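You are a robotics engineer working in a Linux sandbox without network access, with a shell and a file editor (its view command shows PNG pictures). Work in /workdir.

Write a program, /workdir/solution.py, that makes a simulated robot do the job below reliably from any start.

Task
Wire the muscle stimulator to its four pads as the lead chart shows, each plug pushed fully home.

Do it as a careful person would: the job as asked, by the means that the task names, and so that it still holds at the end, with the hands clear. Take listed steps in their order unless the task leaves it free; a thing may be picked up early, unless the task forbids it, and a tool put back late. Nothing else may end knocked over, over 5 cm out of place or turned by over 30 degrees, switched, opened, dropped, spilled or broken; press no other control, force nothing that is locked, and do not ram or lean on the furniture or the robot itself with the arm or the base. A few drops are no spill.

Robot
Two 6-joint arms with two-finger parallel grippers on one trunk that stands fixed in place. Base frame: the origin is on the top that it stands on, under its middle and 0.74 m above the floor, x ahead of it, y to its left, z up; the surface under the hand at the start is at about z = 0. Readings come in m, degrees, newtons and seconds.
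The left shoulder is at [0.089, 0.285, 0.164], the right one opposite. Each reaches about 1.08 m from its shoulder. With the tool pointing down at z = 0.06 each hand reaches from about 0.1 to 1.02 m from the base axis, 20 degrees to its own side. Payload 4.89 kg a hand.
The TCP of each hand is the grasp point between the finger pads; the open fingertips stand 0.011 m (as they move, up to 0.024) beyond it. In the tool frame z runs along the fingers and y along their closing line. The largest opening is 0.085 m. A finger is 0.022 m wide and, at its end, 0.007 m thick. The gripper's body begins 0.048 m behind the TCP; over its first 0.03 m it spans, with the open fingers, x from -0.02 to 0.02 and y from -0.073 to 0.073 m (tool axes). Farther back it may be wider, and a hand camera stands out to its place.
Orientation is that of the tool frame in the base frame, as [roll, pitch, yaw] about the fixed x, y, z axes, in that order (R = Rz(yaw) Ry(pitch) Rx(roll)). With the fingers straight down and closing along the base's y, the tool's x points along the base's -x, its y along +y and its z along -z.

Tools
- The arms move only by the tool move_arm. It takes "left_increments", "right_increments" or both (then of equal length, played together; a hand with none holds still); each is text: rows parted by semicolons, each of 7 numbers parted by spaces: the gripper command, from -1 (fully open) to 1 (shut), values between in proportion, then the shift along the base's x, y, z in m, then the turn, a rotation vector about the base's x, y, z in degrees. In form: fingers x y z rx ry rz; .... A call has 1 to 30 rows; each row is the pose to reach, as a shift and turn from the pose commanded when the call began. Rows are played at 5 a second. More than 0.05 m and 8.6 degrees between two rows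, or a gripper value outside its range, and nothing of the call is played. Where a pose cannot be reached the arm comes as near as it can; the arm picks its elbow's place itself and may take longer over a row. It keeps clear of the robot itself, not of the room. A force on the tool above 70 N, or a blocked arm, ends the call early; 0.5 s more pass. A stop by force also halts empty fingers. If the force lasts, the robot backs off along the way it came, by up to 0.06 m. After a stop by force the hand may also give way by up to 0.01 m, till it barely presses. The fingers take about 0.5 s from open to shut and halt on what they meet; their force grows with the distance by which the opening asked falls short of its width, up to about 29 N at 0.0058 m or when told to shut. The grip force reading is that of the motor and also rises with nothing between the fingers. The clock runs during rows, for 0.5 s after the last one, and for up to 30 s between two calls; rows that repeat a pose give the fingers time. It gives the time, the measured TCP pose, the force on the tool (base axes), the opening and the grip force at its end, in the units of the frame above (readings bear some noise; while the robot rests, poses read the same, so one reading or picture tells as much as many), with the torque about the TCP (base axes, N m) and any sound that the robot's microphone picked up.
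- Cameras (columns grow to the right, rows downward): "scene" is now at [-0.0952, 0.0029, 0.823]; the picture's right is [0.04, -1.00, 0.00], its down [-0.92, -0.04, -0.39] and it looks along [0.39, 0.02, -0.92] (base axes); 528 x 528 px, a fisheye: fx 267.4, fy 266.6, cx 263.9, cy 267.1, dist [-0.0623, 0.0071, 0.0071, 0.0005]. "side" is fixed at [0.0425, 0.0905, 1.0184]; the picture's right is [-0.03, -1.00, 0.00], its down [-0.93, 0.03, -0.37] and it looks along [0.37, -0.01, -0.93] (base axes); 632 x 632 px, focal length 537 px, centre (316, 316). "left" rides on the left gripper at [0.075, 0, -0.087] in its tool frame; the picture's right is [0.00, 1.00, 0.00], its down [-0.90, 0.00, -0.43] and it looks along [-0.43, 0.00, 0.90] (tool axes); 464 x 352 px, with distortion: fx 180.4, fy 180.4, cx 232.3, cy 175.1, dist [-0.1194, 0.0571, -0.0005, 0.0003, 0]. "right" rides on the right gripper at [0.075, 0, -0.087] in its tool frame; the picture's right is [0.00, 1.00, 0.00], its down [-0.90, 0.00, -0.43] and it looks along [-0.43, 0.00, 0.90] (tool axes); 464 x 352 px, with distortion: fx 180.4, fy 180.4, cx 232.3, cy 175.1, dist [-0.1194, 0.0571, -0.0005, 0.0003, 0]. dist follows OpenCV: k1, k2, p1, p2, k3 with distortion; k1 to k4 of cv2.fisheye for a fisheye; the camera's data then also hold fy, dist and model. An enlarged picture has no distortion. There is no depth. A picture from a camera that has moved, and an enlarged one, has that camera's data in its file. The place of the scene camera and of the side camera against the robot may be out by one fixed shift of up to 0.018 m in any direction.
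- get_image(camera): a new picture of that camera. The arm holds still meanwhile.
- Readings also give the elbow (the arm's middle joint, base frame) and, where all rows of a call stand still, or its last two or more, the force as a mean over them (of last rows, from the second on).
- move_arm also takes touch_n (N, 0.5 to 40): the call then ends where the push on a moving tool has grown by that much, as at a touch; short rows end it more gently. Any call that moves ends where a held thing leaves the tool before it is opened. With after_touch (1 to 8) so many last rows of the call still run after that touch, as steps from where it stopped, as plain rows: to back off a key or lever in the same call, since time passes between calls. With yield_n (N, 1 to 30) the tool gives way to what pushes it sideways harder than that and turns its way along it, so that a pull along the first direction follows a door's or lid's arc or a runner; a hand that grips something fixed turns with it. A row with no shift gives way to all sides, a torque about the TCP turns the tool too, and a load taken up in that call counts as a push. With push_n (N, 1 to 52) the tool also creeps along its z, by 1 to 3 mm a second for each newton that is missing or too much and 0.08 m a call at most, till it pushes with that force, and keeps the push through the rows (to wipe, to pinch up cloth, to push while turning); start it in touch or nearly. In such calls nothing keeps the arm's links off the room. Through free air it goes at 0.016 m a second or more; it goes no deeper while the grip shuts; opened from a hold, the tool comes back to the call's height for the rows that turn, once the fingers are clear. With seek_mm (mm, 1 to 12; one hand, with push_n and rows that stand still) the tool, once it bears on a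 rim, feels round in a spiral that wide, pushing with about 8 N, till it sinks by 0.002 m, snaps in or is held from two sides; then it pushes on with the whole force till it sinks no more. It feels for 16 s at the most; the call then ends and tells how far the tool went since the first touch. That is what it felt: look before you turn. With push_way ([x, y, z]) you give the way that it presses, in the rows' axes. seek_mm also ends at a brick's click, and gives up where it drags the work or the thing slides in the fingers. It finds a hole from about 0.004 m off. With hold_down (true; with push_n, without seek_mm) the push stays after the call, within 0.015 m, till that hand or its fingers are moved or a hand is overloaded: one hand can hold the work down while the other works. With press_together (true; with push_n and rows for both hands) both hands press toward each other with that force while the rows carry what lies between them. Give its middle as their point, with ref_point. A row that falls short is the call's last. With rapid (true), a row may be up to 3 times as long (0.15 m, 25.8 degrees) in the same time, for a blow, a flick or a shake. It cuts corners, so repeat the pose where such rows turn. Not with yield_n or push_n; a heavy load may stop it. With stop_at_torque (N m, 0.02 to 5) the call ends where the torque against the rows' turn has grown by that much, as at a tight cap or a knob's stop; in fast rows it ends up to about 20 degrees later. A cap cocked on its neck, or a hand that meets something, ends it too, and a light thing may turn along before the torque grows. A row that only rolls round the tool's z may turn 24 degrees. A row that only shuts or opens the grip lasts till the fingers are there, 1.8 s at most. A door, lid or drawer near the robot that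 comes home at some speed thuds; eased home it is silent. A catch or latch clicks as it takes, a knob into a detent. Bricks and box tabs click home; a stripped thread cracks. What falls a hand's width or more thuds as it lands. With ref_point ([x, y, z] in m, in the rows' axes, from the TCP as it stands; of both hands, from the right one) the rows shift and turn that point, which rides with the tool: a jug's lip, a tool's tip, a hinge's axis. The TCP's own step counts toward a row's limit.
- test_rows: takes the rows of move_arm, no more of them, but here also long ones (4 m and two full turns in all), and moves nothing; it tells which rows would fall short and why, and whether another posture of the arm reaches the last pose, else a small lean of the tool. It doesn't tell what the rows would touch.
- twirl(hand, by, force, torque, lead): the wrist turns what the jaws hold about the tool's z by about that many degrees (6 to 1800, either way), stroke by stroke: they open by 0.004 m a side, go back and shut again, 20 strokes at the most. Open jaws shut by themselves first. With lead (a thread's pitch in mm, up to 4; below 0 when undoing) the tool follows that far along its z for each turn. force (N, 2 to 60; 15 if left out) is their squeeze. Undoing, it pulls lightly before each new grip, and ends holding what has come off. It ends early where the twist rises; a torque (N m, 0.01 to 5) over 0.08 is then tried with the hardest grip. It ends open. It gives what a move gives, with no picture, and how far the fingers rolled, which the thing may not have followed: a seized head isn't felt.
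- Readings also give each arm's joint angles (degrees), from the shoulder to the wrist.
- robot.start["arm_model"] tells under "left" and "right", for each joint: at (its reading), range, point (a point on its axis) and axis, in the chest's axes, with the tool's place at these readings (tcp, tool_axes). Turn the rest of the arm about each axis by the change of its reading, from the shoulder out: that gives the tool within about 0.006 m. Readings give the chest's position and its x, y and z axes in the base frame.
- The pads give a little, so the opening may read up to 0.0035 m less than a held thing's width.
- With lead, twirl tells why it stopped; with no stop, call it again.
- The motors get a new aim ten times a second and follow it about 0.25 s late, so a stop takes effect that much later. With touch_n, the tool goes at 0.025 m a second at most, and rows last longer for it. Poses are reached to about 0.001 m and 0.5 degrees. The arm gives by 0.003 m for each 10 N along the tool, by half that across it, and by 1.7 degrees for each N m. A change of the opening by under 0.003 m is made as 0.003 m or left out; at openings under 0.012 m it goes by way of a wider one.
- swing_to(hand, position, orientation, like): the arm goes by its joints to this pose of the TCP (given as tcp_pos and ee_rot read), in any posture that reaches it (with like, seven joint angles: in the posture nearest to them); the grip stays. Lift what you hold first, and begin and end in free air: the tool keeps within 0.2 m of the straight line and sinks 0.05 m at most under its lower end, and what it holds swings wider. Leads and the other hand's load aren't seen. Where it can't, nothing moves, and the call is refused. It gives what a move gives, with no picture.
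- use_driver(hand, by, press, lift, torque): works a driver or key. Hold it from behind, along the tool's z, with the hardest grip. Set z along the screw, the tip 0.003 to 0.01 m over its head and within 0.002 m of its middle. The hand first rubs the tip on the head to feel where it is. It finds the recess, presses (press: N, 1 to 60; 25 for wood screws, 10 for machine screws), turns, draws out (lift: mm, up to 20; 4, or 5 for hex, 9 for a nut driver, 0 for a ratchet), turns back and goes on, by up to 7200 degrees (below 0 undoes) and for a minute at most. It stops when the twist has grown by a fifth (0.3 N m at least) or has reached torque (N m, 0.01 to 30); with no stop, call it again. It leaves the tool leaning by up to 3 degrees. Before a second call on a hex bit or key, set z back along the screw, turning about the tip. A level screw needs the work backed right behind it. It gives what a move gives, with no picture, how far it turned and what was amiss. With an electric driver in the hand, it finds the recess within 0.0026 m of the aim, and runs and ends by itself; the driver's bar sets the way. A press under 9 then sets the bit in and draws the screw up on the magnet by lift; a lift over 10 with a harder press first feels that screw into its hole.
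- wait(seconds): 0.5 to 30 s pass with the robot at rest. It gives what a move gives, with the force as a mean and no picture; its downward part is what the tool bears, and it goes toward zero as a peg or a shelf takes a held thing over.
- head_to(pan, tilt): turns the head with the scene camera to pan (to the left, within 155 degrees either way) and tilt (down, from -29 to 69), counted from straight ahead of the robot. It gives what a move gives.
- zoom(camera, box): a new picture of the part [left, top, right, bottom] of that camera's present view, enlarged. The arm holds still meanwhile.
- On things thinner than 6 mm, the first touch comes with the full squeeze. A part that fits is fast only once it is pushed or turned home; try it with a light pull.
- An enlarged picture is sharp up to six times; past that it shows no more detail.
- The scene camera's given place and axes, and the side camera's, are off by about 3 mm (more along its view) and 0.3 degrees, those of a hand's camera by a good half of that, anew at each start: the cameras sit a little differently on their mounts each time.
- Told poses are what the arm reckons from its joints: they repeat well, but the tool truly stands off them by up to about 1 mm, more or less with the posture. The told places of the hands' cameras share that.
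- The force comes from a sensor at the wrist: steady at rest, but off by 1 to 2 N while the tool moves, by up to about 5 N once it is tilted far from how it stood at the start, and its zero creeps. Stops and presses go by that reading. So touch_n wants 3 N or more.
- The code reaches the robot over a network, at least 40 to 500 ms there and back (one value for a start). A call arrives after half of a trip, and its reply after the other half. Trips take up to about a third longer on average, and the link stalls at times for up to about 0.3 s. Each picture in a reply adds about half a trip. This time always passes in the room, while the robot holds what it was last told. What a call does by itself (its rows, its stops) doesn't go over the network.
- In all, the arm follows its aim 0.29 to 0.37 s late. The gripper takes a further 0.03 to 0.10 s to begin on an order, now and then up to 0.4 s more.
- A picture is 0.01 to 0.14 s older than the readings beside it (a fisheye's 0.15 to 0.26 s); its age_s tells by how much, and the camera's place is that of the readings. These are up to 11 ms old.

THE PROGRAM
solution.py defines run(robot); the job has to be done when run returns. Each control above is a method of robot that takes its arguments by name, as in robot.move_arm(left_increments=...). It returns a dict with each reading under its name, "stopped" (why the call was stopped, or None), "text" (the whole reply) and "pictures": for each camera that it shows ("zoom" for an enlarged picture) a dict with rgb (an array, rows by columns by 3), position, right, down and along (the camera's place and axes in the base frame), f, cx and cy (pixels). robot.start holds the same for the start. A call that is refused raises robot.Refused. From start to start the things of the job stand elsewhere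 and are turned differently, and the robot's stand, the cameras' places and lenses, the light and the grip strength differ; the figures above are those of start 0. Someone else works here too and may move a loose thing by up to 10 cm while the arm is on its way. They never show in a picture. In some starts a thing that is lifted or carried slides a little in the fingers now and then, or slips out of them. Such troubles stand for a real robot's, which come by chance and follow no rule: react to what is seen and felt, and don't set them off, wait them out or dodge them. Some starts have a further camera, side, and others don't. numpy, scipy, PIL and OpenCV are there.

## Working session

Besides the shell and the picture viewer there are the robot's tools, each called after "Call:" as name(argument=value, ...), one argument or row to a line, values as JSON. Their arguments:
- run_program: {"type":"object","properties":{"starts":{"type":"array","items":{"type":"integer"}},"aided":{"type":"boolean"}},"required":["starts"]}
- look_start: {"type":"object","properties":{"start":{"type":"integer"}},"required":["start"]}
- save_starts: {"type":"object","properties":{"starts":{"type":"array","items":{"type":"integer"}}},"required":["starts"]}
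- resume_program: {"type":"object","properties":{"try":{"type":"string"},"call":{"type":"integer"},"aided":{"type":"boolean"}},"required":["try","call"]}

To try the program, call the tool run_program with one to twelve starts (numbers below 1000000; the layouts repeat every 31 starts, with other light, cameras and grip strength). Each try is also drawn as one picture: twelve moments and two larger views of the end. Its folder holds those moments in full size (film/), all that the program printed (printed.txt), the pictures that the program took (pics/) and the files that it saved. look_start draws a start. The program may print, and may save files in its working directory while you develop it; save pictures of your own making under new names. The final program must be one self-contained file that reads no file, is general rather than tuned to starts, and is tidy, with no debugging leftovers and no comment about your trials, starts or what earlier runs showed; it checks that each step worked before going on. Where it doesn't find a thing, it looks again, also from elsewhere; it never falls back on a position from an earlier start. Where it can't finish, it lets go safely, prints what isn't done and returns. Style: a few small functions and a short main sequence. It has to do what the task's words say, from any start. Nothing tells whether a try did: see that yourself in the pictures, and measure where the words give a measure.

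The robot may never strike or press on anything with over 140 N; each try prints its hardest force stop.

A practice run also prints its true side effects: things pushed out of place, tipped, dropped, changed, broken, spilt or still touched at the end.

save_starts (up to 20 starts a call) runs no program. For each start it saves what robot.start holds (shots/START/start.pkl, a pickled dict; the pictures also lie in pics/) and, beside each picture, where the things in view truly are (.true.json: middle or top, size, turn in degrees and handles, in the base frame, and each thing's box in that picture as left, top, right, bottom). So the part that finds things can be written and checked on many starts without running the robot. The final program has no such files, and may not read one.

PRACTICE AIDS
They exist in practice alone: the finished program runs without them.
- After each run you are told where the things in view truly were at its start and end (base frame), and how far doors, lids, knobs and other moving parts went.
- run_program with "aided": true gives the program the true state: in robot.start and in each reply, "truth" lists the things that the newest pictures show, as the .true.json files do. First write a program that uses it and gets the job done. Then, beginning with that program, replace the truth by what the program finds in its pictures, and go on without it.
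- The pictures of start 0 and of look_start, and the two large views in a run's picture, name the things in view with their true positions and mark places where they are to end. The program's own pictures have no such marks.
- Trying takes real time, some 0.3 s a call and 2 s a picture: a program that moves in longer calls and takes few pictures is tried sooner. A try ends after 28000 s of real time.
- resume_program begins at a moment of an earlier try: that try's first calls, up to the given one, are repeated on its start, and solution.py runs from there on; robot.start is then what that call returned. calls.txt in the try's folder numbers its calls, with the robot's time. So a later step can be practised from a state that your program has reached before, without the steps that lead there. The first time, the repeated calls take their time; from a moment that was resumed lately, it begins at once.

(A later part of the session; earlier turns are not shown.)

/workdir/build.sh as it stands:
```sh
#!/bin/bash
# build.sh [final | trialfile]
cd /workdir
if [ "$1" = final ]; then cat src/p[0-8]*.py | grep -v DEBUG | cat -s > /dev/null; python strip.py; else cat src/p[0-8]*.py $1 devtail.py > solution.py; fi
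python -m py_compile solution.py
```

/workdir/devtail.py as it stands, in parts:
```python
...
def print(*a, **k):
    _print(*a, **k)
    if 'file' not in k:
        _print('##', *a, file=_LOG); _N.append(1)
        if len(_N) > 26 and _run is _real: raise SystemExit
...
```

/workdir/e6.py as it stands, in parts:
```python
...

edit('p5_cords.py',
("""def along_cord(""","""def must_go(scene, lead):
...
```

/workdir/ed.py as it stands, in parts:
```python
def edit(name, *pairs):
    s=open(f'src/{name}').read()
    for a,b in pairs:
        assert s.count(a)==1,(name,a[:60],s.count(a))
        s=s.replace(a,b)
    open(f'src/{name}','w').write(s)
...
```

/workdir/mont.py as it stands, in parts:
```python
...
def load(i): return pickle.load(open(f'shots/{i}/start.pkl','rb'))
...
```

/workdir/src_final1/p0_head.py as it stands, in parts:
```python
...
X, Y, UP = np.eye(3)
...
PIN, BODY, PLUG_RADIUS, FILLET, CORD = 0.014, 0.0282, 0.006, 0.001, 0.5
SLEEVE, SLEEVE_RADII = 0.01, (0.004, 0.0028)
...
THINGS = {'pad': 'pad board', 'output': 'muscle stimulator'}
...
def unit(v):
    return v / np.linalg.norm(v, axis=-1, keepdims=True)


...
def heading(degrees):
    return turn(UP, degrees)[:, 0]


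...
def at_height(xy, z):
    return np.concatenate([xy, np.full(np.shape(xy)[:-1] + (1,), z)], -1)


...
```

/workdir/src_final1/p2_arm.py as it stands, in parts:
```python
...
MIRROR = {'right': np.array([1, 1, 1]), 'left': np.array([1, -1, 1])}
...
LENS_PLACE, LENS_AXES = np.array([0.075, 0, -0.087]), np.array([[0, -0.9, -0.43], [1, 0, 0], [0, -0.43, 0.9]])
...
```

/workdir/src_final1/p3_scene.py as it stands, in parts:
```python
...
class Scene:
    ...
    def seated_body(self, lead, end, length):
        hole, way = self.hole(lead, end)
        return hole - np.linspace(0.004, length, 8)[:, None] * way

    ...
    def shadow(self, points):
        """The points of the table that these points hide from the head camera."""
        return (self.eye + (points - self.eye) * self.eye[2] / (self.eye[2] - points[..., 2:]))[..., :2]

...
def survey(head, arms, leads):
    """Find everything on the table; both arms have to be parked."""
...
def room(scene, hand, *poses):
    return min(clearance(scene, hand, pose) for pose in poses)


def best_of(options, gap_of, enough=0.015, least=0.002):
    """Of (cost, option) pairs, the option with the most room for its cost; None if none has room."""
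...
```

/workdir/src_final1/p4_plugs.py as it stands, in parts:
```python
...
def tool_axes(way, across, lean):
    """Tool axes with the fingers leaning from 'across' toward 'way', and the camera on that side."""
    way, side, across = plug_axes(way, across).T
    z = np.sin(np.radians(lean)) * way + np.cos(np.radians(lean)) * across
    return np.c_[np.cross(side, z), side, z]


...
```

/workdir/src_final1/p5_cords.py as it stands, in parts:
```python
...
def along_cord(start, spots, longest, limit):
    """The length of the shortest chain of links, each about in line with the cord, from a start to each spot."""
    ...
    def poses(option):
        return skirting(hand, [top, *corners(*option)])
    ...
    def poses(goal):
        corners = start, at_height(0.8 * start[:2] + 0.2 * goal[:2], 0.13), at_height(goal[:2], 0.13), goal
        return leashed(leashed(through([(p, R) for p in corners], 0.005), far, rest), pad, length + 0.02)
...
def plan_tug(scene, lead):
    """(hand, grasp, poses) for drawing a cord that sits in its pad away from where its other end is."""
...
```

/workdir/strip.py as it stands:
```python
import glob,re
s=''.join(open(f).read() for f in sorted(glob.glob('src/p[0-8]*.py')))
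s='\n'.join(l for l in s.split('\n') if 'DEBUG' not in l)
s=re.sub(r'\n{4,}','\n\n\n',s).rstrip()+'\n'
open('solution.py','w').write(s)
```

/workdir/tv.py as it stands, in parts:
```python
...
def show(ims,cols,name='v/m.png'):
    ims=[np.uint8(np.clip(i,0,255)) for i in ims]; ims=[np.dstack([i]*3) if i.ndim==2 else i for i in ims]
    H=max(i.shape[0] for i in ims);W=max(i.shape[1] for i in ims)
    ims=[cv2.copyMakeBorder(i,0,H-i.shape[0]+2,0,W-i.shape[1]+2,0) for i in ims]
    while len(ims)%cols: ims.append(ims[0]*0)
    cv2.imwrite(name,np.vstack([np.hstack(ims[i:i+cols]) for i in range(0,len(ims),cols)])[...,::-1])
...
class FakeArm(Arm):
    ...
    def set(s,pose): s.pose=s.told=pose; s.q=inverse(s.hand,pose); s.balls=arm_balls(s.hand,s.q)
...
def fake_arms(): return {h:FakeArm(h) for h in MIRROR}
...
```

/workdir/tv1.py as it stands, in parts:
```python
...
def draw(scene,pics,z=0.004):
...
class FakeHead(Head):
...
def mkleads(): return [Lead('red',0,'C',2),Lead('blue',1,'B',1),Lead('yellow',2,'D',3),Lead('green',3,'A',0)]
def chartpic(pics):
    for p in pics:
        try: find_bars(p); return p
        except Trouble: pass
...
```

View /workdir/v/m.png

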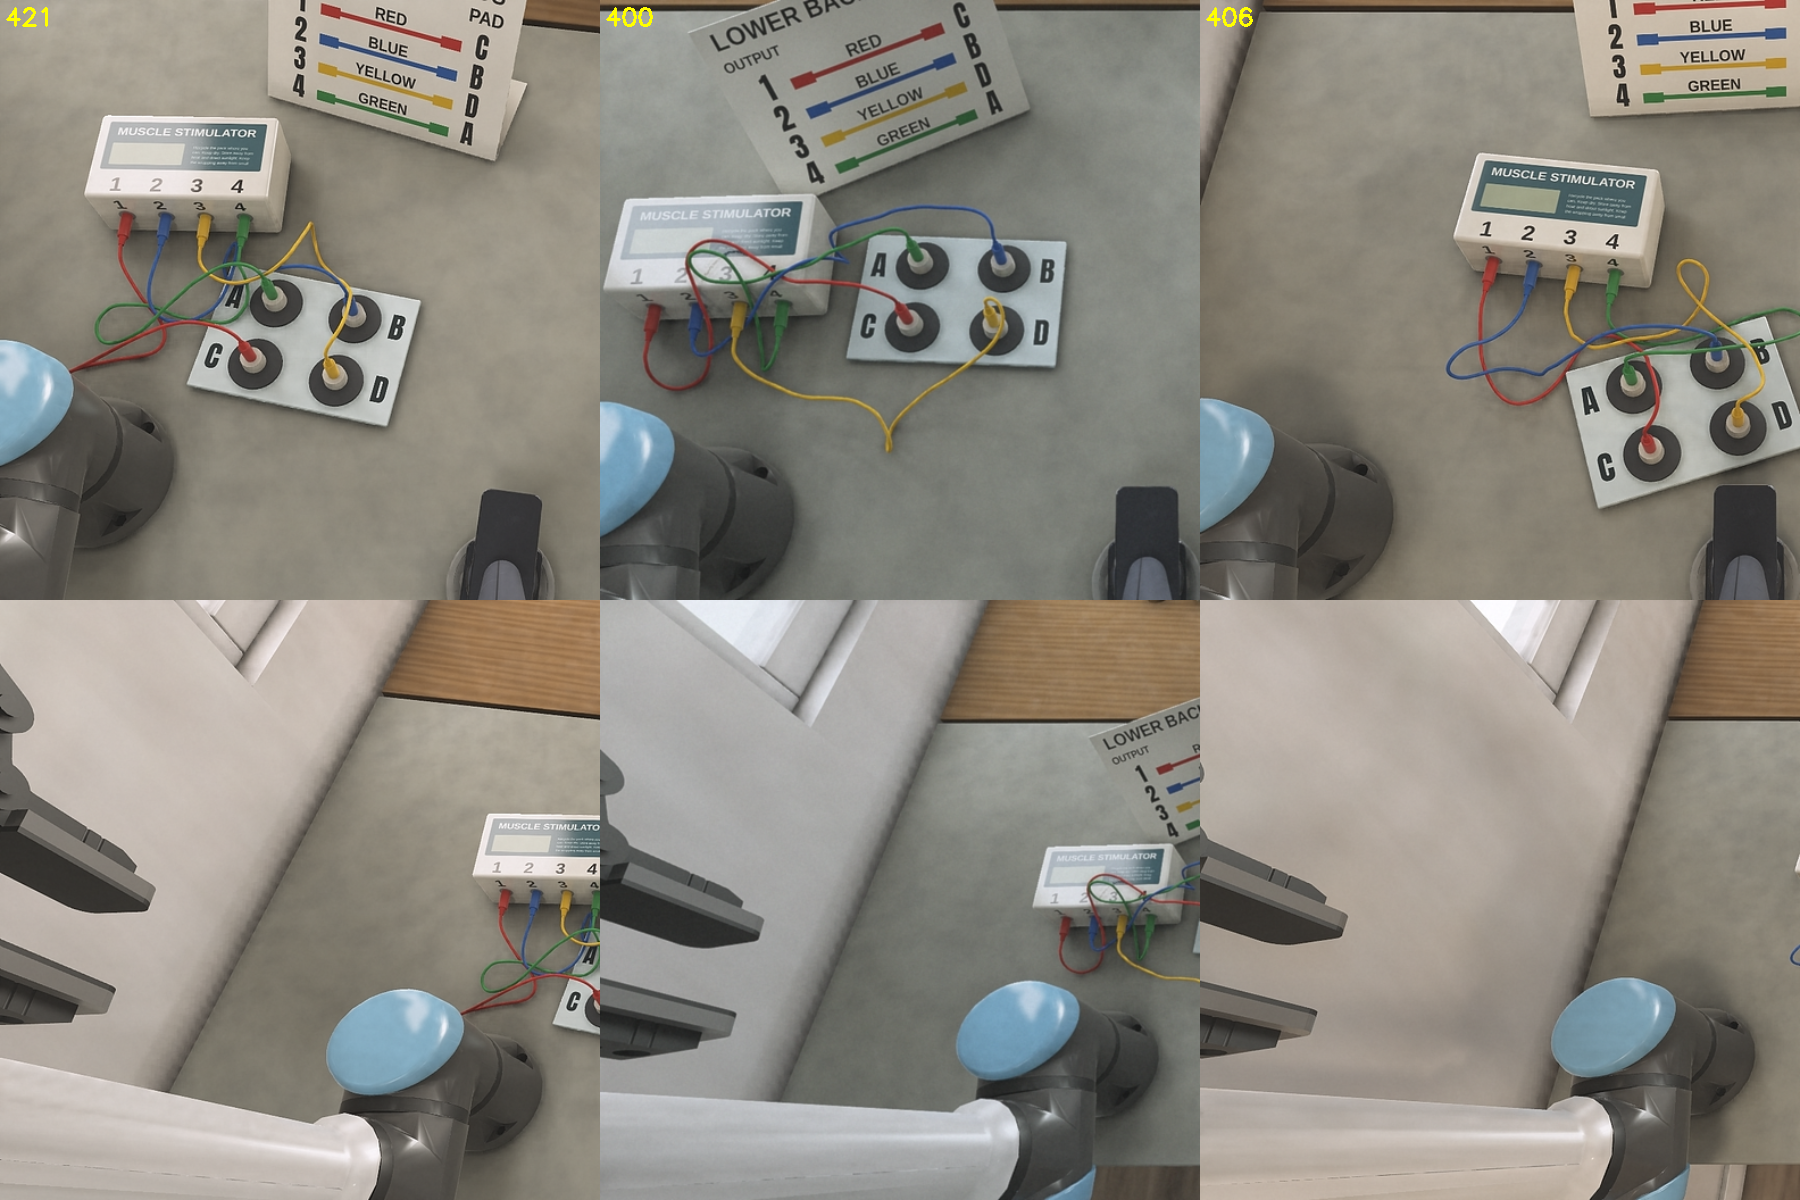

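```bash
cd /workdir && grep -n "def scene_of" -A14 tv*.py | head -40; grep -n "def Z" -A6 *.py | head -20; head -12 tv.py; tail -48 runs/063_start421/calls.txt | cut -c1-110 | head -24
```

```text
tv.py:18:def scene_of(run,n,seated={}):
tv.py-19-    from tv1 import FakeHead,mkleads
tv.py-20-    leads=mkleads()
tv.py-21-    for l in leads: l.seated=set(seated.get(l.colour,())); l.snapped=set(l.seated)
tv.py-22-    chart=[z for z in (Z(run,k) for k in range(1,6)) if 'look<look_at_chart' in z['who'] and 'look_over' not in z['who']][-1]['pic']
tv.py-23-    import re
tv.py-24-    m=re.search(r"'shift', array\(\[(.*?)\]",open(f'runs/{run}/log.txt').read()); sh=np.array(eval('['+m.group(1)+']')) if m else 0
tv.py-25-    pics=[dict(p,position=p['position']+sh) for p in (Z(run,n+k)['pic'] for k in range(3))]; chart=dict(chart,position=chart['position']+sh)
tv.py-26-    return survey(FakeHead(pics,chart),fake_arms(),leads),pics
tv.py-27-def gaps(scene,hand,pose):
tv.py-28-    q=inverse(hand,pose)
tv.py-29-    if q is None: return None
tv.py-30-    (_, links, base), tool = forward(hand, q), hand_balls(pose); balls = np.vstack([tool, links])
tv.py-31-    g=[scene.wall - 0.005 - (balls[:, 1] + balls[:, 3]).max(), np.subtract(*np.vstack([tool[~FINGER_BALLS], links])[:, 2:].T).min() + 0.01]
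tv.py-32-    for tree, top in scene.obstacles: g.append((np.hypot(tree.query(balls[:, :2])[0], np.maximum(balls[:, 2] - top, 0)) - balls[:, 3]).min())
tv.py:17:def Z(run,n): return P(run,f'z{n:03d}')
tv.py-18-def scene_of(run,n,seated={}):
tv.py-19-    from tv1 import FakeHead,mkleads
tv.py-20-    leads=mkleads()
tv.py-21-    for l in leads: l.seated=set(seated.get(l.colour,())); l.snapped=set(l.seated)
tv.py-22-    chart=[z for z in (Z(run,k) for k in range(1,6)) if 'look<look_at_chart' in z['who'] and 'look_over' not in z['who']][-1]['pic']
tv.py-23-    import re
import pickle,time,glob
exec(''.join(open(f).read() for f in sorted(glob.glob('src/p[0-8]*.py'))))
np.set_printoptions(precision=1,suppress=True,linewidth=200)
def P(run,n): return pickle.load(open(f'runs/{run}/{n}.pkl','rb'))
def survey_data(i):
    D=[P(f'012_start{i}',f's{k}') for k in (0,1,2,3)]; T={}
    for d in D:
        for t in d['truth']: T[(t['name'],tuple(t['centre']))]=t
    return [d['pic'] for d in D[1:]],list(T.values())
def show(ims,cols,name='v/m.png'):
    ims=[np.uint8(np.clip(i,0,255)) for i in ims]; ims=[np.dstack([i]*3) if i.ndim==2 else i for i in ims]
    H=max(i.shape[0] for i in ims);W=max(i.shape[1] for i in ims)
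437 927.2 s move_arm
438 932.9 s move_arm
439 933.1 s zoom
440 938.1 s move_arm
441 939.8 s move_arm
442 940.0 s zoom
443 940.2 s zoom
444 940.6 s zoom
445 942.6 s zoom
446 942.9 s zoom
447 943.3 s zoom
448 945.3 s zoom
449 945.6 s zoom
450 945.8 s zoom
451 947.8 s zoom
452 948.1 s zoom
453 948.4 s zoom
454 950.4 s zoom
455 950.6 s zoom
456 950.9 s zoom
457 953.0 s zoom
458 953.2 s zoom
459 953.5 s zoom
460 956.6 s head_to
```

```bash
cd /workdir && cat > fl.py <<'E'
# scenes from a final build's own pictures
from tv1 import *
import json
def pic_of(run,n):
    d=json.load(open(f'runs/{run}/pics/{n:03d}_zoom.json')); d={k:(np.array(v) if isinstance(v,list) else v) for k,v in d.items()}
    d['rgb']=cv2.imread(f'runs/{run}/pics/{n:03d}_zoom.png')[...,::-1].copy(); return d
def zooms(run): return sorted(int(p.split('/')[-1].split('_')[0]) for p in glob.glob(f'runs/{run}/pics/*_zoom.png'))
E
cat runs/063_start421/pics/530_zoom.json; echo; ls runs/063_start421/pics | grep png | head -12 | tr '\n' ' '; echo;  ls runs/063_start421/pics | grep png | tail -50 | tr '\n' ' '; cat devtail.py | head -40
```

```text
{"position": [-0.0955, 0.009, 0.8232], "right": [0.1383, -0.9904, 0.0], "down": [-0.9122, -0.1274, -0.3894], "along": [0.3857, 0.0539, -0.9211], "f": 657.8, "cx": 25.6, "cy": 281.3, "age_s": 0.228}
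000_left.png 000_right.png 000_scene.png 000_side.png 002_scene.png 010_zoom.png 011_zoom.png 012_zoom.png 013_zoom.png 014_zoom.png 015_zoom.png 016_zoom.png 
428_zoom.png 440_zoom.png 442_zoom.png 443_zoom.png 444_zoom.png 447_zoom.png 450_zoom.png 453_zoom.png 457_zoom.png 459_zoom.png 460_zoom.png 487_zoom.png 490_zoom.png 491_zoom.png 492_zoom.png 493_zoom.png 494_zoom.png 495_zoom.png 496_zoom.png 497_zoom.png 498_zoom.png 499_zoom.png 500_zoom.png 501_zoom.png 502_zoom.png 503_zoom.png 504_zoom.png 505_zoom.png 506_zoom.png 507_zoom.png 509_scene.png 510_zoom.png 511_zoom.png 512_zoom.png 514_scene.png 515_zoom.png 516_zoom.png 517_zoom.png 519_scene.png 520_zoom.png 521_zoom.png 522_zoom.png 524_scene.png 525_zoom.png 526_zoom.png 527_zoom.png 529_scene.png 530_zoom.png 531_zoom.png 532_zoom.png 

# ---- dev wrapper
import pickle, time, sys
np.set_printoptions(precision=4, suppress=True, linewidth=220)
_LOG = open('log.txt', 'w', buffering=1)
class _D(list):
    def append(self, x):
        print('   ', x, file=_LOG)
        if type(x) is tuple and type(x[0]) is str and x[0] == 'work':
            _W.append((x[1], x[3]))
            if len(_W) > 45 or len(_W) > 11 and len(set(_W[-12:])) == 1: raise SystemExit
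_W = []
DEBUG = _D()
class _Spy:
    def __init__(s, r): s.r, s.start, s.Refused, s.n, s.calls, s.last, s.t0 = r, r.start, r.Refused, 0, 0, r.start, time.time()
    def __getattr__(s, name):
        def call(**kw):
            out = getattr(s.r, name)(**kw); s.calls += 1
            f = sys._getframe(1); who = []
            while f and len(who) < 4:
                if f.f_code.co_name not in ('enlarged', 'play', 'follow', 'go', '<listcomp>', 'call', '<lambda>'): who.append(f.f_code.co_name)
                f = f.f_back
            who = '<'.join(who[:3])
            if name == 'move_arm':
                s.last = out; h = 'left' if 'left_increments' in kw else 'right'
                print(s.calls, f"t{out['t']:.0f}", who, h[0], np.array(out[h+'_tcp_pos']), np.round(out[h+'_ee_rot']).astype(int).tolist(), 'F', out[h+'_wrist_force'], 'w', out[h+'_width'], out[h+'_finger_force'], ('oF '+str(out[OTHER[h]+'_wrist_force'])) if np.abs(out[OTHER[h]+'_wrist_force']).max()>4 else '', [l for l in out['text'].split('\n') if 'sound' in l or 'click' in l or 'thud' in l or 'hear' in l or 'hardest' in l] or '', (out['stopped'] or '')[:90].replace('stopped in ','').replace('the force on the tool changed by as much as was asked','TOUCH'), file=_LOG)
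            elif name == 'zoom':
                pic = out['pictures']['zoom']; s.n += 1
                pickle.dump({'pic': pic, 'who': who, 'cam': kw['camera'], 'truth': out.get('truth'), 'read': {k: v for k, v in s.last.items() if k not in ('pictures', 'truth', 'arm_model')}}, open(f'z{s.n:03d}.pkl', 'wb'))
                print(s.calls, f'z{s.n:03d}', who, kw['camera'], f'real {time.time()-s.t0:.0f}', file=_LOG)
            return out
        return call
_run = globals().get('trial') or run
_print = print
def print(*a, **k):
    _print(*a, **k)
    if 'file' not in k:
        _print('##', *a, file=_LOG); _N.append(1)
        if len(_N) > 26 and _run is _real: raise SystemExit
```

```bash
cd /workdir && cat > q.py <<'E'
from fl import *
run='063_start421'
chart=chartpic([pic_of(run,n) for n in (11,12,13,10)])
leads=mkleads()
for l in leads: l.seated={'pad','output'}; l.snapped=set(l.seated)
pics=[pic_of(run,n) for n in (490,491,492)]
sc=survey(FakeHead(pics,chart),fake_arms(),leads)
print({k:v for k,v in sc.poses.items()}, sc.wall)
lead=leads[0]
np.set_printoptions(precision=3,suppress=True)
ends=[sc.seated_body(lead,end,BODY+SLEEVE)[-1] for end in THINGS]; pad,far=ends
spots=sc.cords['red']
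runs = 0.85 * np.nan_to_num(along_cord(np.r_[sc.shadow(pad), 0, np.nan], spots, 0.1, CORD), posinf=0)
costs = abs(runs - (CORD - np.linalg.norm(pad - far)) / 2) / 5
for s,r,c in sorted(zip(map(tuple,spots),runs,costs),key=lambda t:t[1]): print(np.array(s),round(r,3),round(c,4))
place=0.7*spots[costs.argmin()][:3]+0.3*pad; print('place',place,'pad',pad,'far',far)
for off,z in product((0,0.04,0.08),(0.22,0.26,0.3)):
    def hover(yaw): return at_height(place[:2], z)+off*X - 0.04 * heading(yaw), tool_axes(heading(yaw), -UP, 0)
    print(off,z,[ (hand,round(max(room(sc,hand,hover(y-55),hover(y+55)) for y in range(0,360,20)),3)) for hand in MIRROR])
show([draw(sc,pics)],1)
E
python q.py
```

```text
{'pad': array([ 0.2,  0.2,  0. , -3. ]), 'output': array([0.4, 0.4, 0. , 6. ])} 0.8455000000000013
[  0.237   0.396   0.    110.   ] 0.064 0.0159
[0.213 0.406 0.    0.   ] 0.073 0.0141
[  0.23    0.415   0.    120.   ] 0.08 0.0127
[  0.2     0.414   0.    130.   ] 0.082 0.0124
[  0.221   0.427   0.    130.   ] 0.093 0.0102
[  0.192   0.427   0.    110.   ] 0.095 0.0098
[  0.21    0.441   0.    130.   ] 0.108 0.0073
[  0.186   0.445   0.    110.   ] 0.111 0.0066
[  0.2     0.454   0.    130.   ] 0.116 0.0055
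[  0.18   0.46   0.   110.  ] 0.125 0.0038
[ 0.266  0.448  0.    50.   ] 0.13 0.0027
[  0.177   0.475   0.    120.   ] 0.138 0.0013
[  0.17    0.489   0.    120.   ] 0.151 0.0013
place [0.184 0.421 0.02 ] pad [0.199 0.295 0.066] far [0.312 0.472 0.036]
0 0.22 [('right', np.float64(-0.075)), ('left', np.float64(-0.195))]
0 0.26 [('right', np.float64(-0.032)), ('left', np.float64(-0.081))]
0 0.3 [('right', np.float64(-0.053)), ('left', np.float64(-0.078))]
0.04 0.22 [('right', np.float64(-0.023)), ('left', np.float64(-0.045))]
0.04 0.26 [('right', np.float64(-0.026)), ('left', np.float64(-0.038))]
0.04 0.3 [('right', -1), ('left', np.float64(-0.03))]
0.08 0.22 [('right', np.float64(-0.014)), ('left', np.float64(0.016))]
0.08 0.26 [('right', np.float64(-0.024)), ('left', np.float64(0.013))]
0.08 0.3 [('right', -1), ('left', np.float64(0.011))]
```

View /workdir/v/m.png

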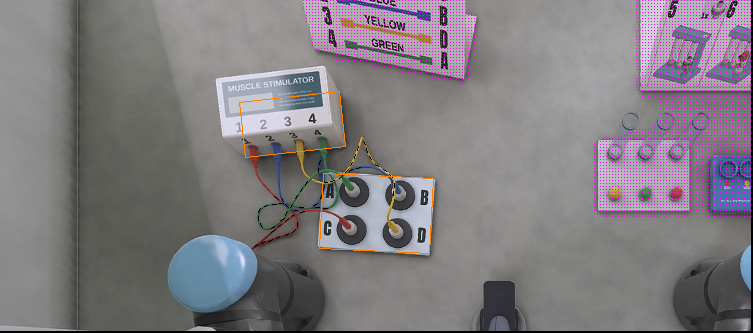

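```bash
cd /workdir && grep -n "def hover_views" -A17 src/p5_cords.py && cat > q.py <<'E'
from ed import *
edit('p5_cords.py',('''    def hover(yaw):
        return at_height(place[:2], 0.22) - 0.04 * heading(yaw), tool_axes(heading(yaw), -UP, 0)
    options = [(heading(yaw)[:2] @ unit(scene.eye[:2] - place[:2]) / 100, (hand, hover(yaw - 55), hover(yaw + 55)))
               for hand, yaw in product(MIRROR, range(0, 360, 20))]
''','''    def hover(yaw, ahead):
        return at_height(place[:2], 0.22) + ahead * X - 0.04 * heading(yaw), tool_axes(heading(yaw), -UP, 0)
    options = [(heading(yaw)[:2] @ unit(scene.eye[:2] - place[:2]) / 100 + ahead,
                (hand, hover(yaw - 55, ahead), hover(yaw + 55, ahead)))
               for hand, yaw, ahead in product(MIRROR, range(0, 360, 20), (0, 0.04, 0.08, 0.12))]
'''))
E
python q.py && cat > q.py <<'E'
from fl import *
import tv
run='063_start421'
chart=chartpic([pic_of(run,n) for n in (11,12,13,10)])
leads=mkleads()
for l in leads: l.seated={'pad','output'}; l.snapped=set(l.seated)
pics=[pic_of(run,n) for n in (490,491,492)]
sc=survey(FakeHead(pics,chart),fake_arms(),leads)
lead=leads[0]
np.set_printoptions(precision=3,suppress=True)
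place=np.array([0.184,0.421,0.02])
def hover(yaw, ahead): return at_height(place[:2], 0.22) + ahead * X - 0.04 * heading(yaw), tool_axes(heading(yaw), -UP, 0)
options = [(heading(yaw)[:2] @ unit(sc.eye[:2] - place[:2]) / 100 + ahead,(hand, hover(yaw - 55, ahead), hover(yaw + 55, ahead),)) for hand, yaw, ahead in product(MIRROR, range(0, 360, 20), (0, 0.04, 0.08, 0.12))]
ch=best_of(options, lambda option: room(sc, *option))
print(ch[0])
for p,R in ch[1:]:
    ray=(R.T@(at_height(place[:2],0.04)-p)-LENS_PLACE)@LENS_AXES; print(p,R[:,0],180*ray[:2]/ray[2])
for h in (0.003,0.02,0.04,0.06):
    def fake(scene,colour,pics):
        s=h/scene.eye[2]; return (1-s)*at_height(scene.marks[colour],0)+s*scene.eye
    tv.in_space=fake; tv.hover_views=lambda *a: []
    try:
        hand,grasp,path=tv.plan_tug(sc,lead); print(h,hand,grasp[0],grasp[1][:,2],path[-1][0])
    except Trouble as t: print(h,t)
E
python q.py
```

```text
320:def hover_views(scene, place):
321-    """Two pictures of a place from a hand that hovers over it, from sides unlike each other's and the head's."""
322-    def hover(yaw):
323-        return at_height(place[:2], 0.22) - 0.04 * heading(yaw), tool_axes(heading(yaw), -UP, 0)
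324-    options = [(heading(yaw)[:2] @ unit(scene.eye[:2] - place[:2]) / 100, (hand, hover(yaw - 55), hover(yaw + 55)))
325-               for hand, yaw in product(MIRROR, range(0, 360, 20))]
326-    if (choice := best_of(options, lambda option: room(scene, *option))) is None:
327-        raise Trouble('there is no room to look at it')
328-    arm, pics = scene.arms[choice[0]], []
329-    arm.opening = PINCH
330-    for pose in choice[1:]:
331-        travel(arm, scene, pose)
332-        pics.append(arm.look(at_height(place[:2], 0.04), 1.3))
333-    retire(arm, scene)
334-    return pics
335-
336-
337-def in_space(scene, colour, pics):
left
[0.247 0.385 0.22 ] [0.423 0.906 0.   ] [-48.356 -35.269]
[0.304 0.418 0.22 ] [-0.996  0.087  0.   ] [  -5.677 -126.227]
0.003 right [0.209 0.406 0.026] [-0.34   0.038 -0.94 ] [0.24  0.228 0.07 ]
0.02 right [0.228 0.388 0.032] [-0.11   0.324 -0.94 ] [0.19  0.239 0.07 ]
0.04 right [0.22  0.378 0.052] [-0.11   0.324 -0.94 ] [0.191 0.246 0.07 ]
0.06 right [0.212 0.369 0.072] [-0.11   0.324 -0.94 ] [0.191 0.246 0.07 ]
```

```bash
cd /workdir && cat t17.py; cat > t18.py <<'E'


_read_wiring = read_wiring
def read_wiring(head):
    leads = _read_wiring(head)
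    for l in leads:
        l.seated = {'pad', 'output'}; l.snapped = set(l.seated); l.moved = True
    return leads
E
./build.sh t18.py
```

```text
def trial(robot):
    arms = {h: Arm(robot, h) for h in MIRROR}; arm = arms['right']; arm.opening = 0
    leads = [Lead('red',0,'C',2),Lead('blue',1,'B',1),Lead('yellow',2,'D',3),Lead('green',3,'A',0)]
    leads[0].seated = {'pad','output'}; leads[0].snapped = {'pad','output'}
    sc = Scene(np.array([-0.09,0,0.82]), arms, leads, {'pad': np.array([0.272,0.195,0,3]), 'output': np.array([0.35,0.44,0,-8])})
    sc.clutter = np.vstack([grid((0.24,-0.5),(0.6,-0.14),0.006).reshape(-1,2), grid((0.46,0.13),(0.6,0.42),0.006).reshape(-1,2)]); sc.tall = sc.clutter[:0]
    sc.map_obstacles()
    let_go(arm, GAPE)
    withdraw(sc)
    arm.look(arm.pose[0], 1.0)
```

Call:
resume_program(
  try="063_start421",
  call=441,
)

```text
start 421: the program crashed; ended at 947 s after 14 calls; force stops 0; side effects: stim red lead is still touched; picture: runs/064_start421/film.png
truly, at the start (base frame, m): red lead middle [0.369, 0.107, 0.002]; red plug middle [0.221, 0.087, 0.006], turned -73.0 degrees; red plug middle [0.234, 0.043, 0.006], turned -73.0 degrees; blue lead middle [0.328, -0.097, 0.002]; blue plug middle [0.209, -0.016, 0.006], turned -126.0 degrees; blue plug middle [0.182, -0.053, 0.006], turned -126.0 degrees; yellow lead middle [0.385, 0.761, 0.002]; yellow plug middle [0.243, 0.715, 0.006], turned -63.0 degrees; yellow plug middle [0.264, 0.674, 0.006], turned -63.0 degrees; green lead middle [0.372, 0.539, 0.002]; green plug middle [0.231, 0.543, 0.006], turned -97.0 degrees; green plug middle [0.225, 0.498, 0.006], turned -97.0 degrees; lead chart middle [0.587, 0.203, 0.089], turned -101.0 degrees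; clear tube middle [0.345, -0.225, 0.064], turned 180.0 degrees; pad board middle [0.23, 0.241, 0.014], turned -94.0 degrees; clear tube middle [0.345, -0.285, 0.064], turned 180.0 degrees
truly, at the end (base frame, m): red lead middle [0.2, 0.411, 0.039]; red plug middle [0.197, 0.289, 0.04], turned 10.0 degrees; red plug middle [0.33, 0.463, 0.036], turned 95.0 degrees; blue lead middle [0.279, 0.328, 0.037]; blue plug middle [0.264, 0.193, 0.04], turned -49.0 degrees; blue plug middle [0.336, 0.42, 0.036], turned -83.0 degrees; yellow lead middle [0.288, 0.254, 0.051]; yellow plug middle [0.341, 0.376, 0.036], turned 97.0 degrees; green lead middle [0.244, 0.371, 0.039]; green plug middle [0.27, 0.283, 0.04], turned -28.0 degrees; green plug middle [0.346, 0.332, 0.036], turned 97.0 degrees
Traceback (most recent call last):
  File "solution.py", line 2278, in run
    with suppress(SystemExit): _run(_Spy(robot))
                               ~~~~^^^^^^^^^^^^^
  File "solution.py", line 2215, in run
    calibrate(head, scene)
    ~~~~~~~~~^^^^^^^^^^^^^
  File "solution.py", line 2155, in calibrate
    _, hand, lean, _ = usable_grips(scene, lead, 'pad')[0]
                       ~~~~~~~~~~~~^^^^^^^^^^^^^^^^^^^^
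  File "solution.py", line 1168, in usable_grips
    if (choice := choose_across(scene, lead, end, hand, planned_hold(lean), least))]
                  ~~~~~~~~~~~~~^^^^^^^^^^^^^^^^^^^^^^^^^^^^^^^^^^^^^^^^^^^^^^^^^^^
  File "solution.py", line 1369, in choose_across
    choice = best_of([(cost, (across, cost)) for cost, across in options], gap, 0.008, least)
  File "solution.py", line 1007, in best_of
    gap = min(gap_of(option), enough)
              ~~~~~~^^^^^^^^
  File "solution.py", line 1361, in gap
    poses[2:4] = backed(poses[-1], 0.04), shifted(poses[-1], -lead.gaps[end] * way)
                                                              ~~~~~~~~~^^^^^
KeyError: 'pad'
```

```bash
cd /workdir && cat > t18.py <<'E'


_calibrate = calibrate
def calibrate(head, scene):
    try:
        _calibrate(head, scene)
    finally:
        for l in scene.leads:
            l.seated = {'pad', 'output'}; l.snapped = set(l.seated); l.moved = True
E
./build.sh t18.py
```

```text
(no output)
```

Call:
resume_program(
  try="063_start421",
  call=441,
)

```text
start 421: the program ran to its end; ended at 1193 s after 119 calls; force stops 0; side effects: none; picture: runs/065_start421/film.png
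truly, at the start (base frame, m): red lead middle [0.369, 0.107, 0.002]; red plug middle [0.221, 0.087, 0.006], turned -73.0 degrees; red plug middle [0.234, 0.043, 0.006], turned -73.0 degrees; blue lead middle [0.328, -0.097, 0.002]; blue plug middle [0.209, -0.016, 0.006], turned -126.0 degrees; blue plug middle [0.182, -0.053, 0.006], turned -126.0 degrees; yellow lead middle [0.385, 0.761, 0.002]; yellow plug middle [0.243, 0.715, 0.006], turned -63.0 degrees; yellow plug middle [0.264, 0.674, 0.006], turned -63.0 degrees; green lead middle [0.372, 0.539, 0.002]; green plug middle [0.231, 0.543, 0.006], turned -97.0 degrees; green plug middle [0.225, 0.498, 0.006], turned -97.0 degrees; lead chart middle [0.587, 0.203, 0.089], turned -101.0 degrees; clear tube middle [0.345, -0.225, 0.064], turned 180.0 degrees; pad board middle [0.23, 0.241, 0.014], turned -94.0 degrees; clear tube middle [0.345, -0.285, 0.064], turned 180.0 degrees
truly, at the end (base frame, m): red lead middle [0.194, 0.322, 0.044]; red plug middle [0.176, 0.246, 0.04], turned 20.0 degrees; red plug middle [0.328, 0.462, 0.036], turned 99.0 degrees; blue lead middle [0.269, 0.305, 0.043]; blue plug middle [0.264, 0.17, 0.04], turned -34.0 degrees; blue plug middle [0.335, 0.419, 0.036], turned -83.0 degrees; yellow lead middle [0.288, 0.237, 0.048]; yellow plug middle [0.191, 0.157, 0.04], turned 138.0 degrees; yellow plug middle [0.34, 0.375, 0.036], turned 98.0 degrees; green lead middle [0.234, 0.298, 0.054]; green plug middle [0.249, 0.259, 0.04], turned -13.0 degrees; green plug middle [0.346, 0.331, 0.036], turned 98.0 degrees
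```

```bash
cd /workdir && grep -E "work|tug_cord|##|take<|grip<" runs/065_start421/log.txt | cut -c1-190 | head -50
```

```text
    ('work', 'red', [], 'tug_cord', array([0.1974, 0.2869, 0.028 ]), [])
30 t988 travel<tug_cord<take_step l [0.3465 0.4011 0.2133] [-180, -17, -157] F [1.8, -0.5, -0.2] w 0.0261 0.1   
31 t990 travel<tug_cord<take_step l [0.2901 0.4651 0.1107] [-180, -20, -135] F [1.4, 0.0, 0.7] w 0.0261 0.0   
32 t992 come_down<tug_cord<take_step l [0.2713 0.446  0.0467] [180, -20, -135] F [1.3, -0.4, 0.3] w 0.0261 0.1   
33 t994 come_down<tug_cord<take_step l [0.2685 0.4434 0.026 ] [180, -20, -135] F [1.6, -0.9, 1.8] w 0.0261 0.1   
34 t995 grip<tug_cord<take_step l [0.2688 0.4436 0.0263] [180, -20, -135] F [3.2, 0.4, 0.1] w 0.002 23.7   
35 t997 tug_cord<take_step<run l [0.2704 0.4369 0.0415] [-180, -20, -135] F [2.3, 0.7, -1.1] w 0.002 23.9   row 6 (left hand): TOUCH; the c
36 t998 grip<release<let_go l [0.2704 0.4371 0.0414] [180, -20, -135] F [0.9, -0.1, -0.5] w 0.0261 0.1   
37 t1000 let_go<tug_cord<take_step l [0.2818 0.4491 0.1586] [180, -20, -135] F [1.4, -0.4, -0.7] w 0.0261 0.0   
    ('work', 'red', [], 'tug_cord', array([0.1974, 0.2869, 0.028 ]), [])
51 t1035 travel<tug_cord<take_step r [0.1867 0.2474 0.3569] [170, -12, 133] F [0.7, -1.8, 0.1] w 0.0261 0.1   
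52 t1037 travel<tug_cord<take_step r [0.2029 0.3111 0.1804] [-180, -20, 93] F [0.0, -1.0, 0.1] w 0.0261 0.0   
53 t1039 come_down<tug_cord<take_step r [0.2014 0.3372 0.1173] [-180, -20, 93] F [-0.2, -1.2, -0.5] w 0.0261 0.1   
54 t1041 come_down<tug_cord<take_step r [0.2012 0.3417 0.0961] [-180, -20, 93] F [-0.5, -1.7, -0.5] w 0.0261 0.1   
55 t1042 grip<tug_cord<take_step r [0.2011 0.3415 0.0958] [-180, -20, 93] F [0.1, -1.6, -0.3] w 0.0026 23.9   
56 t1049 tug_cord<take_step<run r [0.2075 0.2378 0.1196] [-180, -20, 93] F [0.5, -1.2, 0.2] w 0.0026 23.8   
57 t1052 tug_cord<take_step<run r [0.2078 0.2374 0.07  ] [-180, -20, 93] F [-0.5, -0.8, 1.1] w 0.0026 23.6   
58 t1053 grip<release<let_go r [0.2081 0.2374 0.0699] [-180, -20, 93] F [0.8, -0.8, 0.1] w 0.0257 0.0   
59 t1055 let_go<tug_cord<take_step r [0.2083 0.221  0.1868] [-180, -20, 93] F [-0.2, -1.1, -0.6] w 0.0257 0.1   
    ('work', 'green', [], 'tug_cord', array([0.2515, 0.2582, 0.028 ]), [])
78 t1104 travel<tug_cord<take_step r [0.3361 0.2474 0.276 ] [172, -16, 132] F [-0.5, -0.3, 0.2] w 0.0257 0.1   
79 t1107 travel<tug_cord<take_step r [0.2308 0.3223 0.1104] [180, -20, 120] F [0.3, -1.4, 0.3] w 0.0257 0.1   
80 t1108 come_down<tug_cord<take_step r [0.2172 0.3454 0.0467] [180, -20, 120] F [0.0, -1.2, 0.1] w 0.0257 0.1   
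81 t1110 come_down<tug_cord<take_step r [0.2159 0.3487 0.0271] [180, -20, 120] F [0.5, -2.7, 3.1] w 0.0257 0.3   
82 t1112 grip<tug_cord<take_step r [0.2161 0.3491 0.0267] [180, -20, 120] F [1.3, -2.1, 2.2] w 0.0033 23.1   
83 t1119 tug_cord<take_step<run r [0.231  0.284  0.1297] [180, -20, 120] F [0.0, -0.6, -1.8] w 0.0026 24.1   
84 t1121 tug_cord<take_step<run r [0.2408 0.2464 0.1297] [180, -20, 120] F [1.7, 1.1, -2.2] w 0.0026 23.5   row 10 (right hand): TOUCH; the
85 t1123 grip<release<let_go r [0.2396 0.2465 0.1302] [180, -20, 120] F [0.3, -1.1, -0.9] w 0.0261 0.1   
86 t1125 let_go<tug_cord<take_step r [0.2484 0.2314 0.247 ] [180, -20, 120] F [0.1, -0.9, -1.1] w 0.0261 0.0   
    ('work', 'red', [], 'tug_cord', array([0.1784, 0.2467, 0.028 ]), [])
103 t1166 travel<tug_cord<take_step r [0.1652 0.2432 0.3259] [176, 15, -72] F [-0.7, -1.3, 0.1] w 0.0261 0.1   
104 t1168 travel<tug_cord<take_step r [0.1707 0.2949 0.1397] [-180, 20, -56] F [-0.4, -1.6, 0.1] w 0.0261 0.2   
105 t1169 come_down<tug_cord<take_step r [0.1558 0.3168 0.0768] [-180, 20, -56] F [-0.4, -0.7, 0.2] w 0.0261 0.1   
106 t1171 come_down<tug_cord<take_step r [0.1533 0.3206 0.0554] [-180, 20, -56] F [-0.7, -1.3, 0.0] w 0.0261 0.1   
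107 t1173 grip<tug_cord<take_step r [0.1534 0.3206 0.0554] [-180, 20, -55] F [-0.1, -1.5, 0.1] w 0.0023 23.6   
108 t1180 tug_cord<take_step<run r [0.1669 0.2315 0.1298] [-180, 20, -55] F [0.4, -0.1, -0.2] w 0.0023 23.6   
109 t1182 tug_cord<take_step<run r [0.1728 0.2021 0.1299] [180, 20, -56] F [1.5, 1.1, -0.9] w 0.0023 23.7   row 8 (right hand): TOUCH; the 
110 t1183 grip<release<let_go r [0.1718 0.2022 0.1299] [180, 20, -56] F [0.0, -0.6, 0.3] w 0.0264 0.1   
111 t1185 let_go<tug_cord<take_step r [0.182  0.1876 0.2468] [180, 20, -56] F [-0.3, -1.7, -0.7] w 0.0264 0.0   
```

```bash
cd /workdir && ./build.sh final && diff final1.py.txt solution.py; cp solution.py final2.py.txt; md5sum solution.py; grep -c DEBUG solution.py
```

```text
1928,1931c1928,1932
<     def hover(yaw):
<         return at_height(place[:2], 0.22) - 0.04 * heading(yaw), tool_axes(heading(yaw), -UP, 0)
<     options = [(heading(yaw)[:2] @ unit(scene.eye[:2] - place[:2]) / 100, (hand, hover(yaw - 55), hover(yaw + 55)))
<                for hand, yaw in product(MIRROR, range(0, 360, 20))]
---
>     def hover(yaw, ahead):
>         return at_height(place[:2], 0.22) + ahead * X - 0.04 * heading(yaw), tool_axes(heading(yaw), -UP, 0)
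>     options = [(heading(yaw)[:2] @ unit(scene.eye[:2] - place[:2]) / 100 + ahead,
>                 (hand, hover(yaw - 55, ahead), hover(yaw + 55, ahead)))
>                for hand, yaw, ahead in product(MIRROR, range(0, 360, 20), (0, 0.04, 0.08, 0.12))]
cf27178c2cd28e87f481d0b644bec7c0  solution.py
0
```

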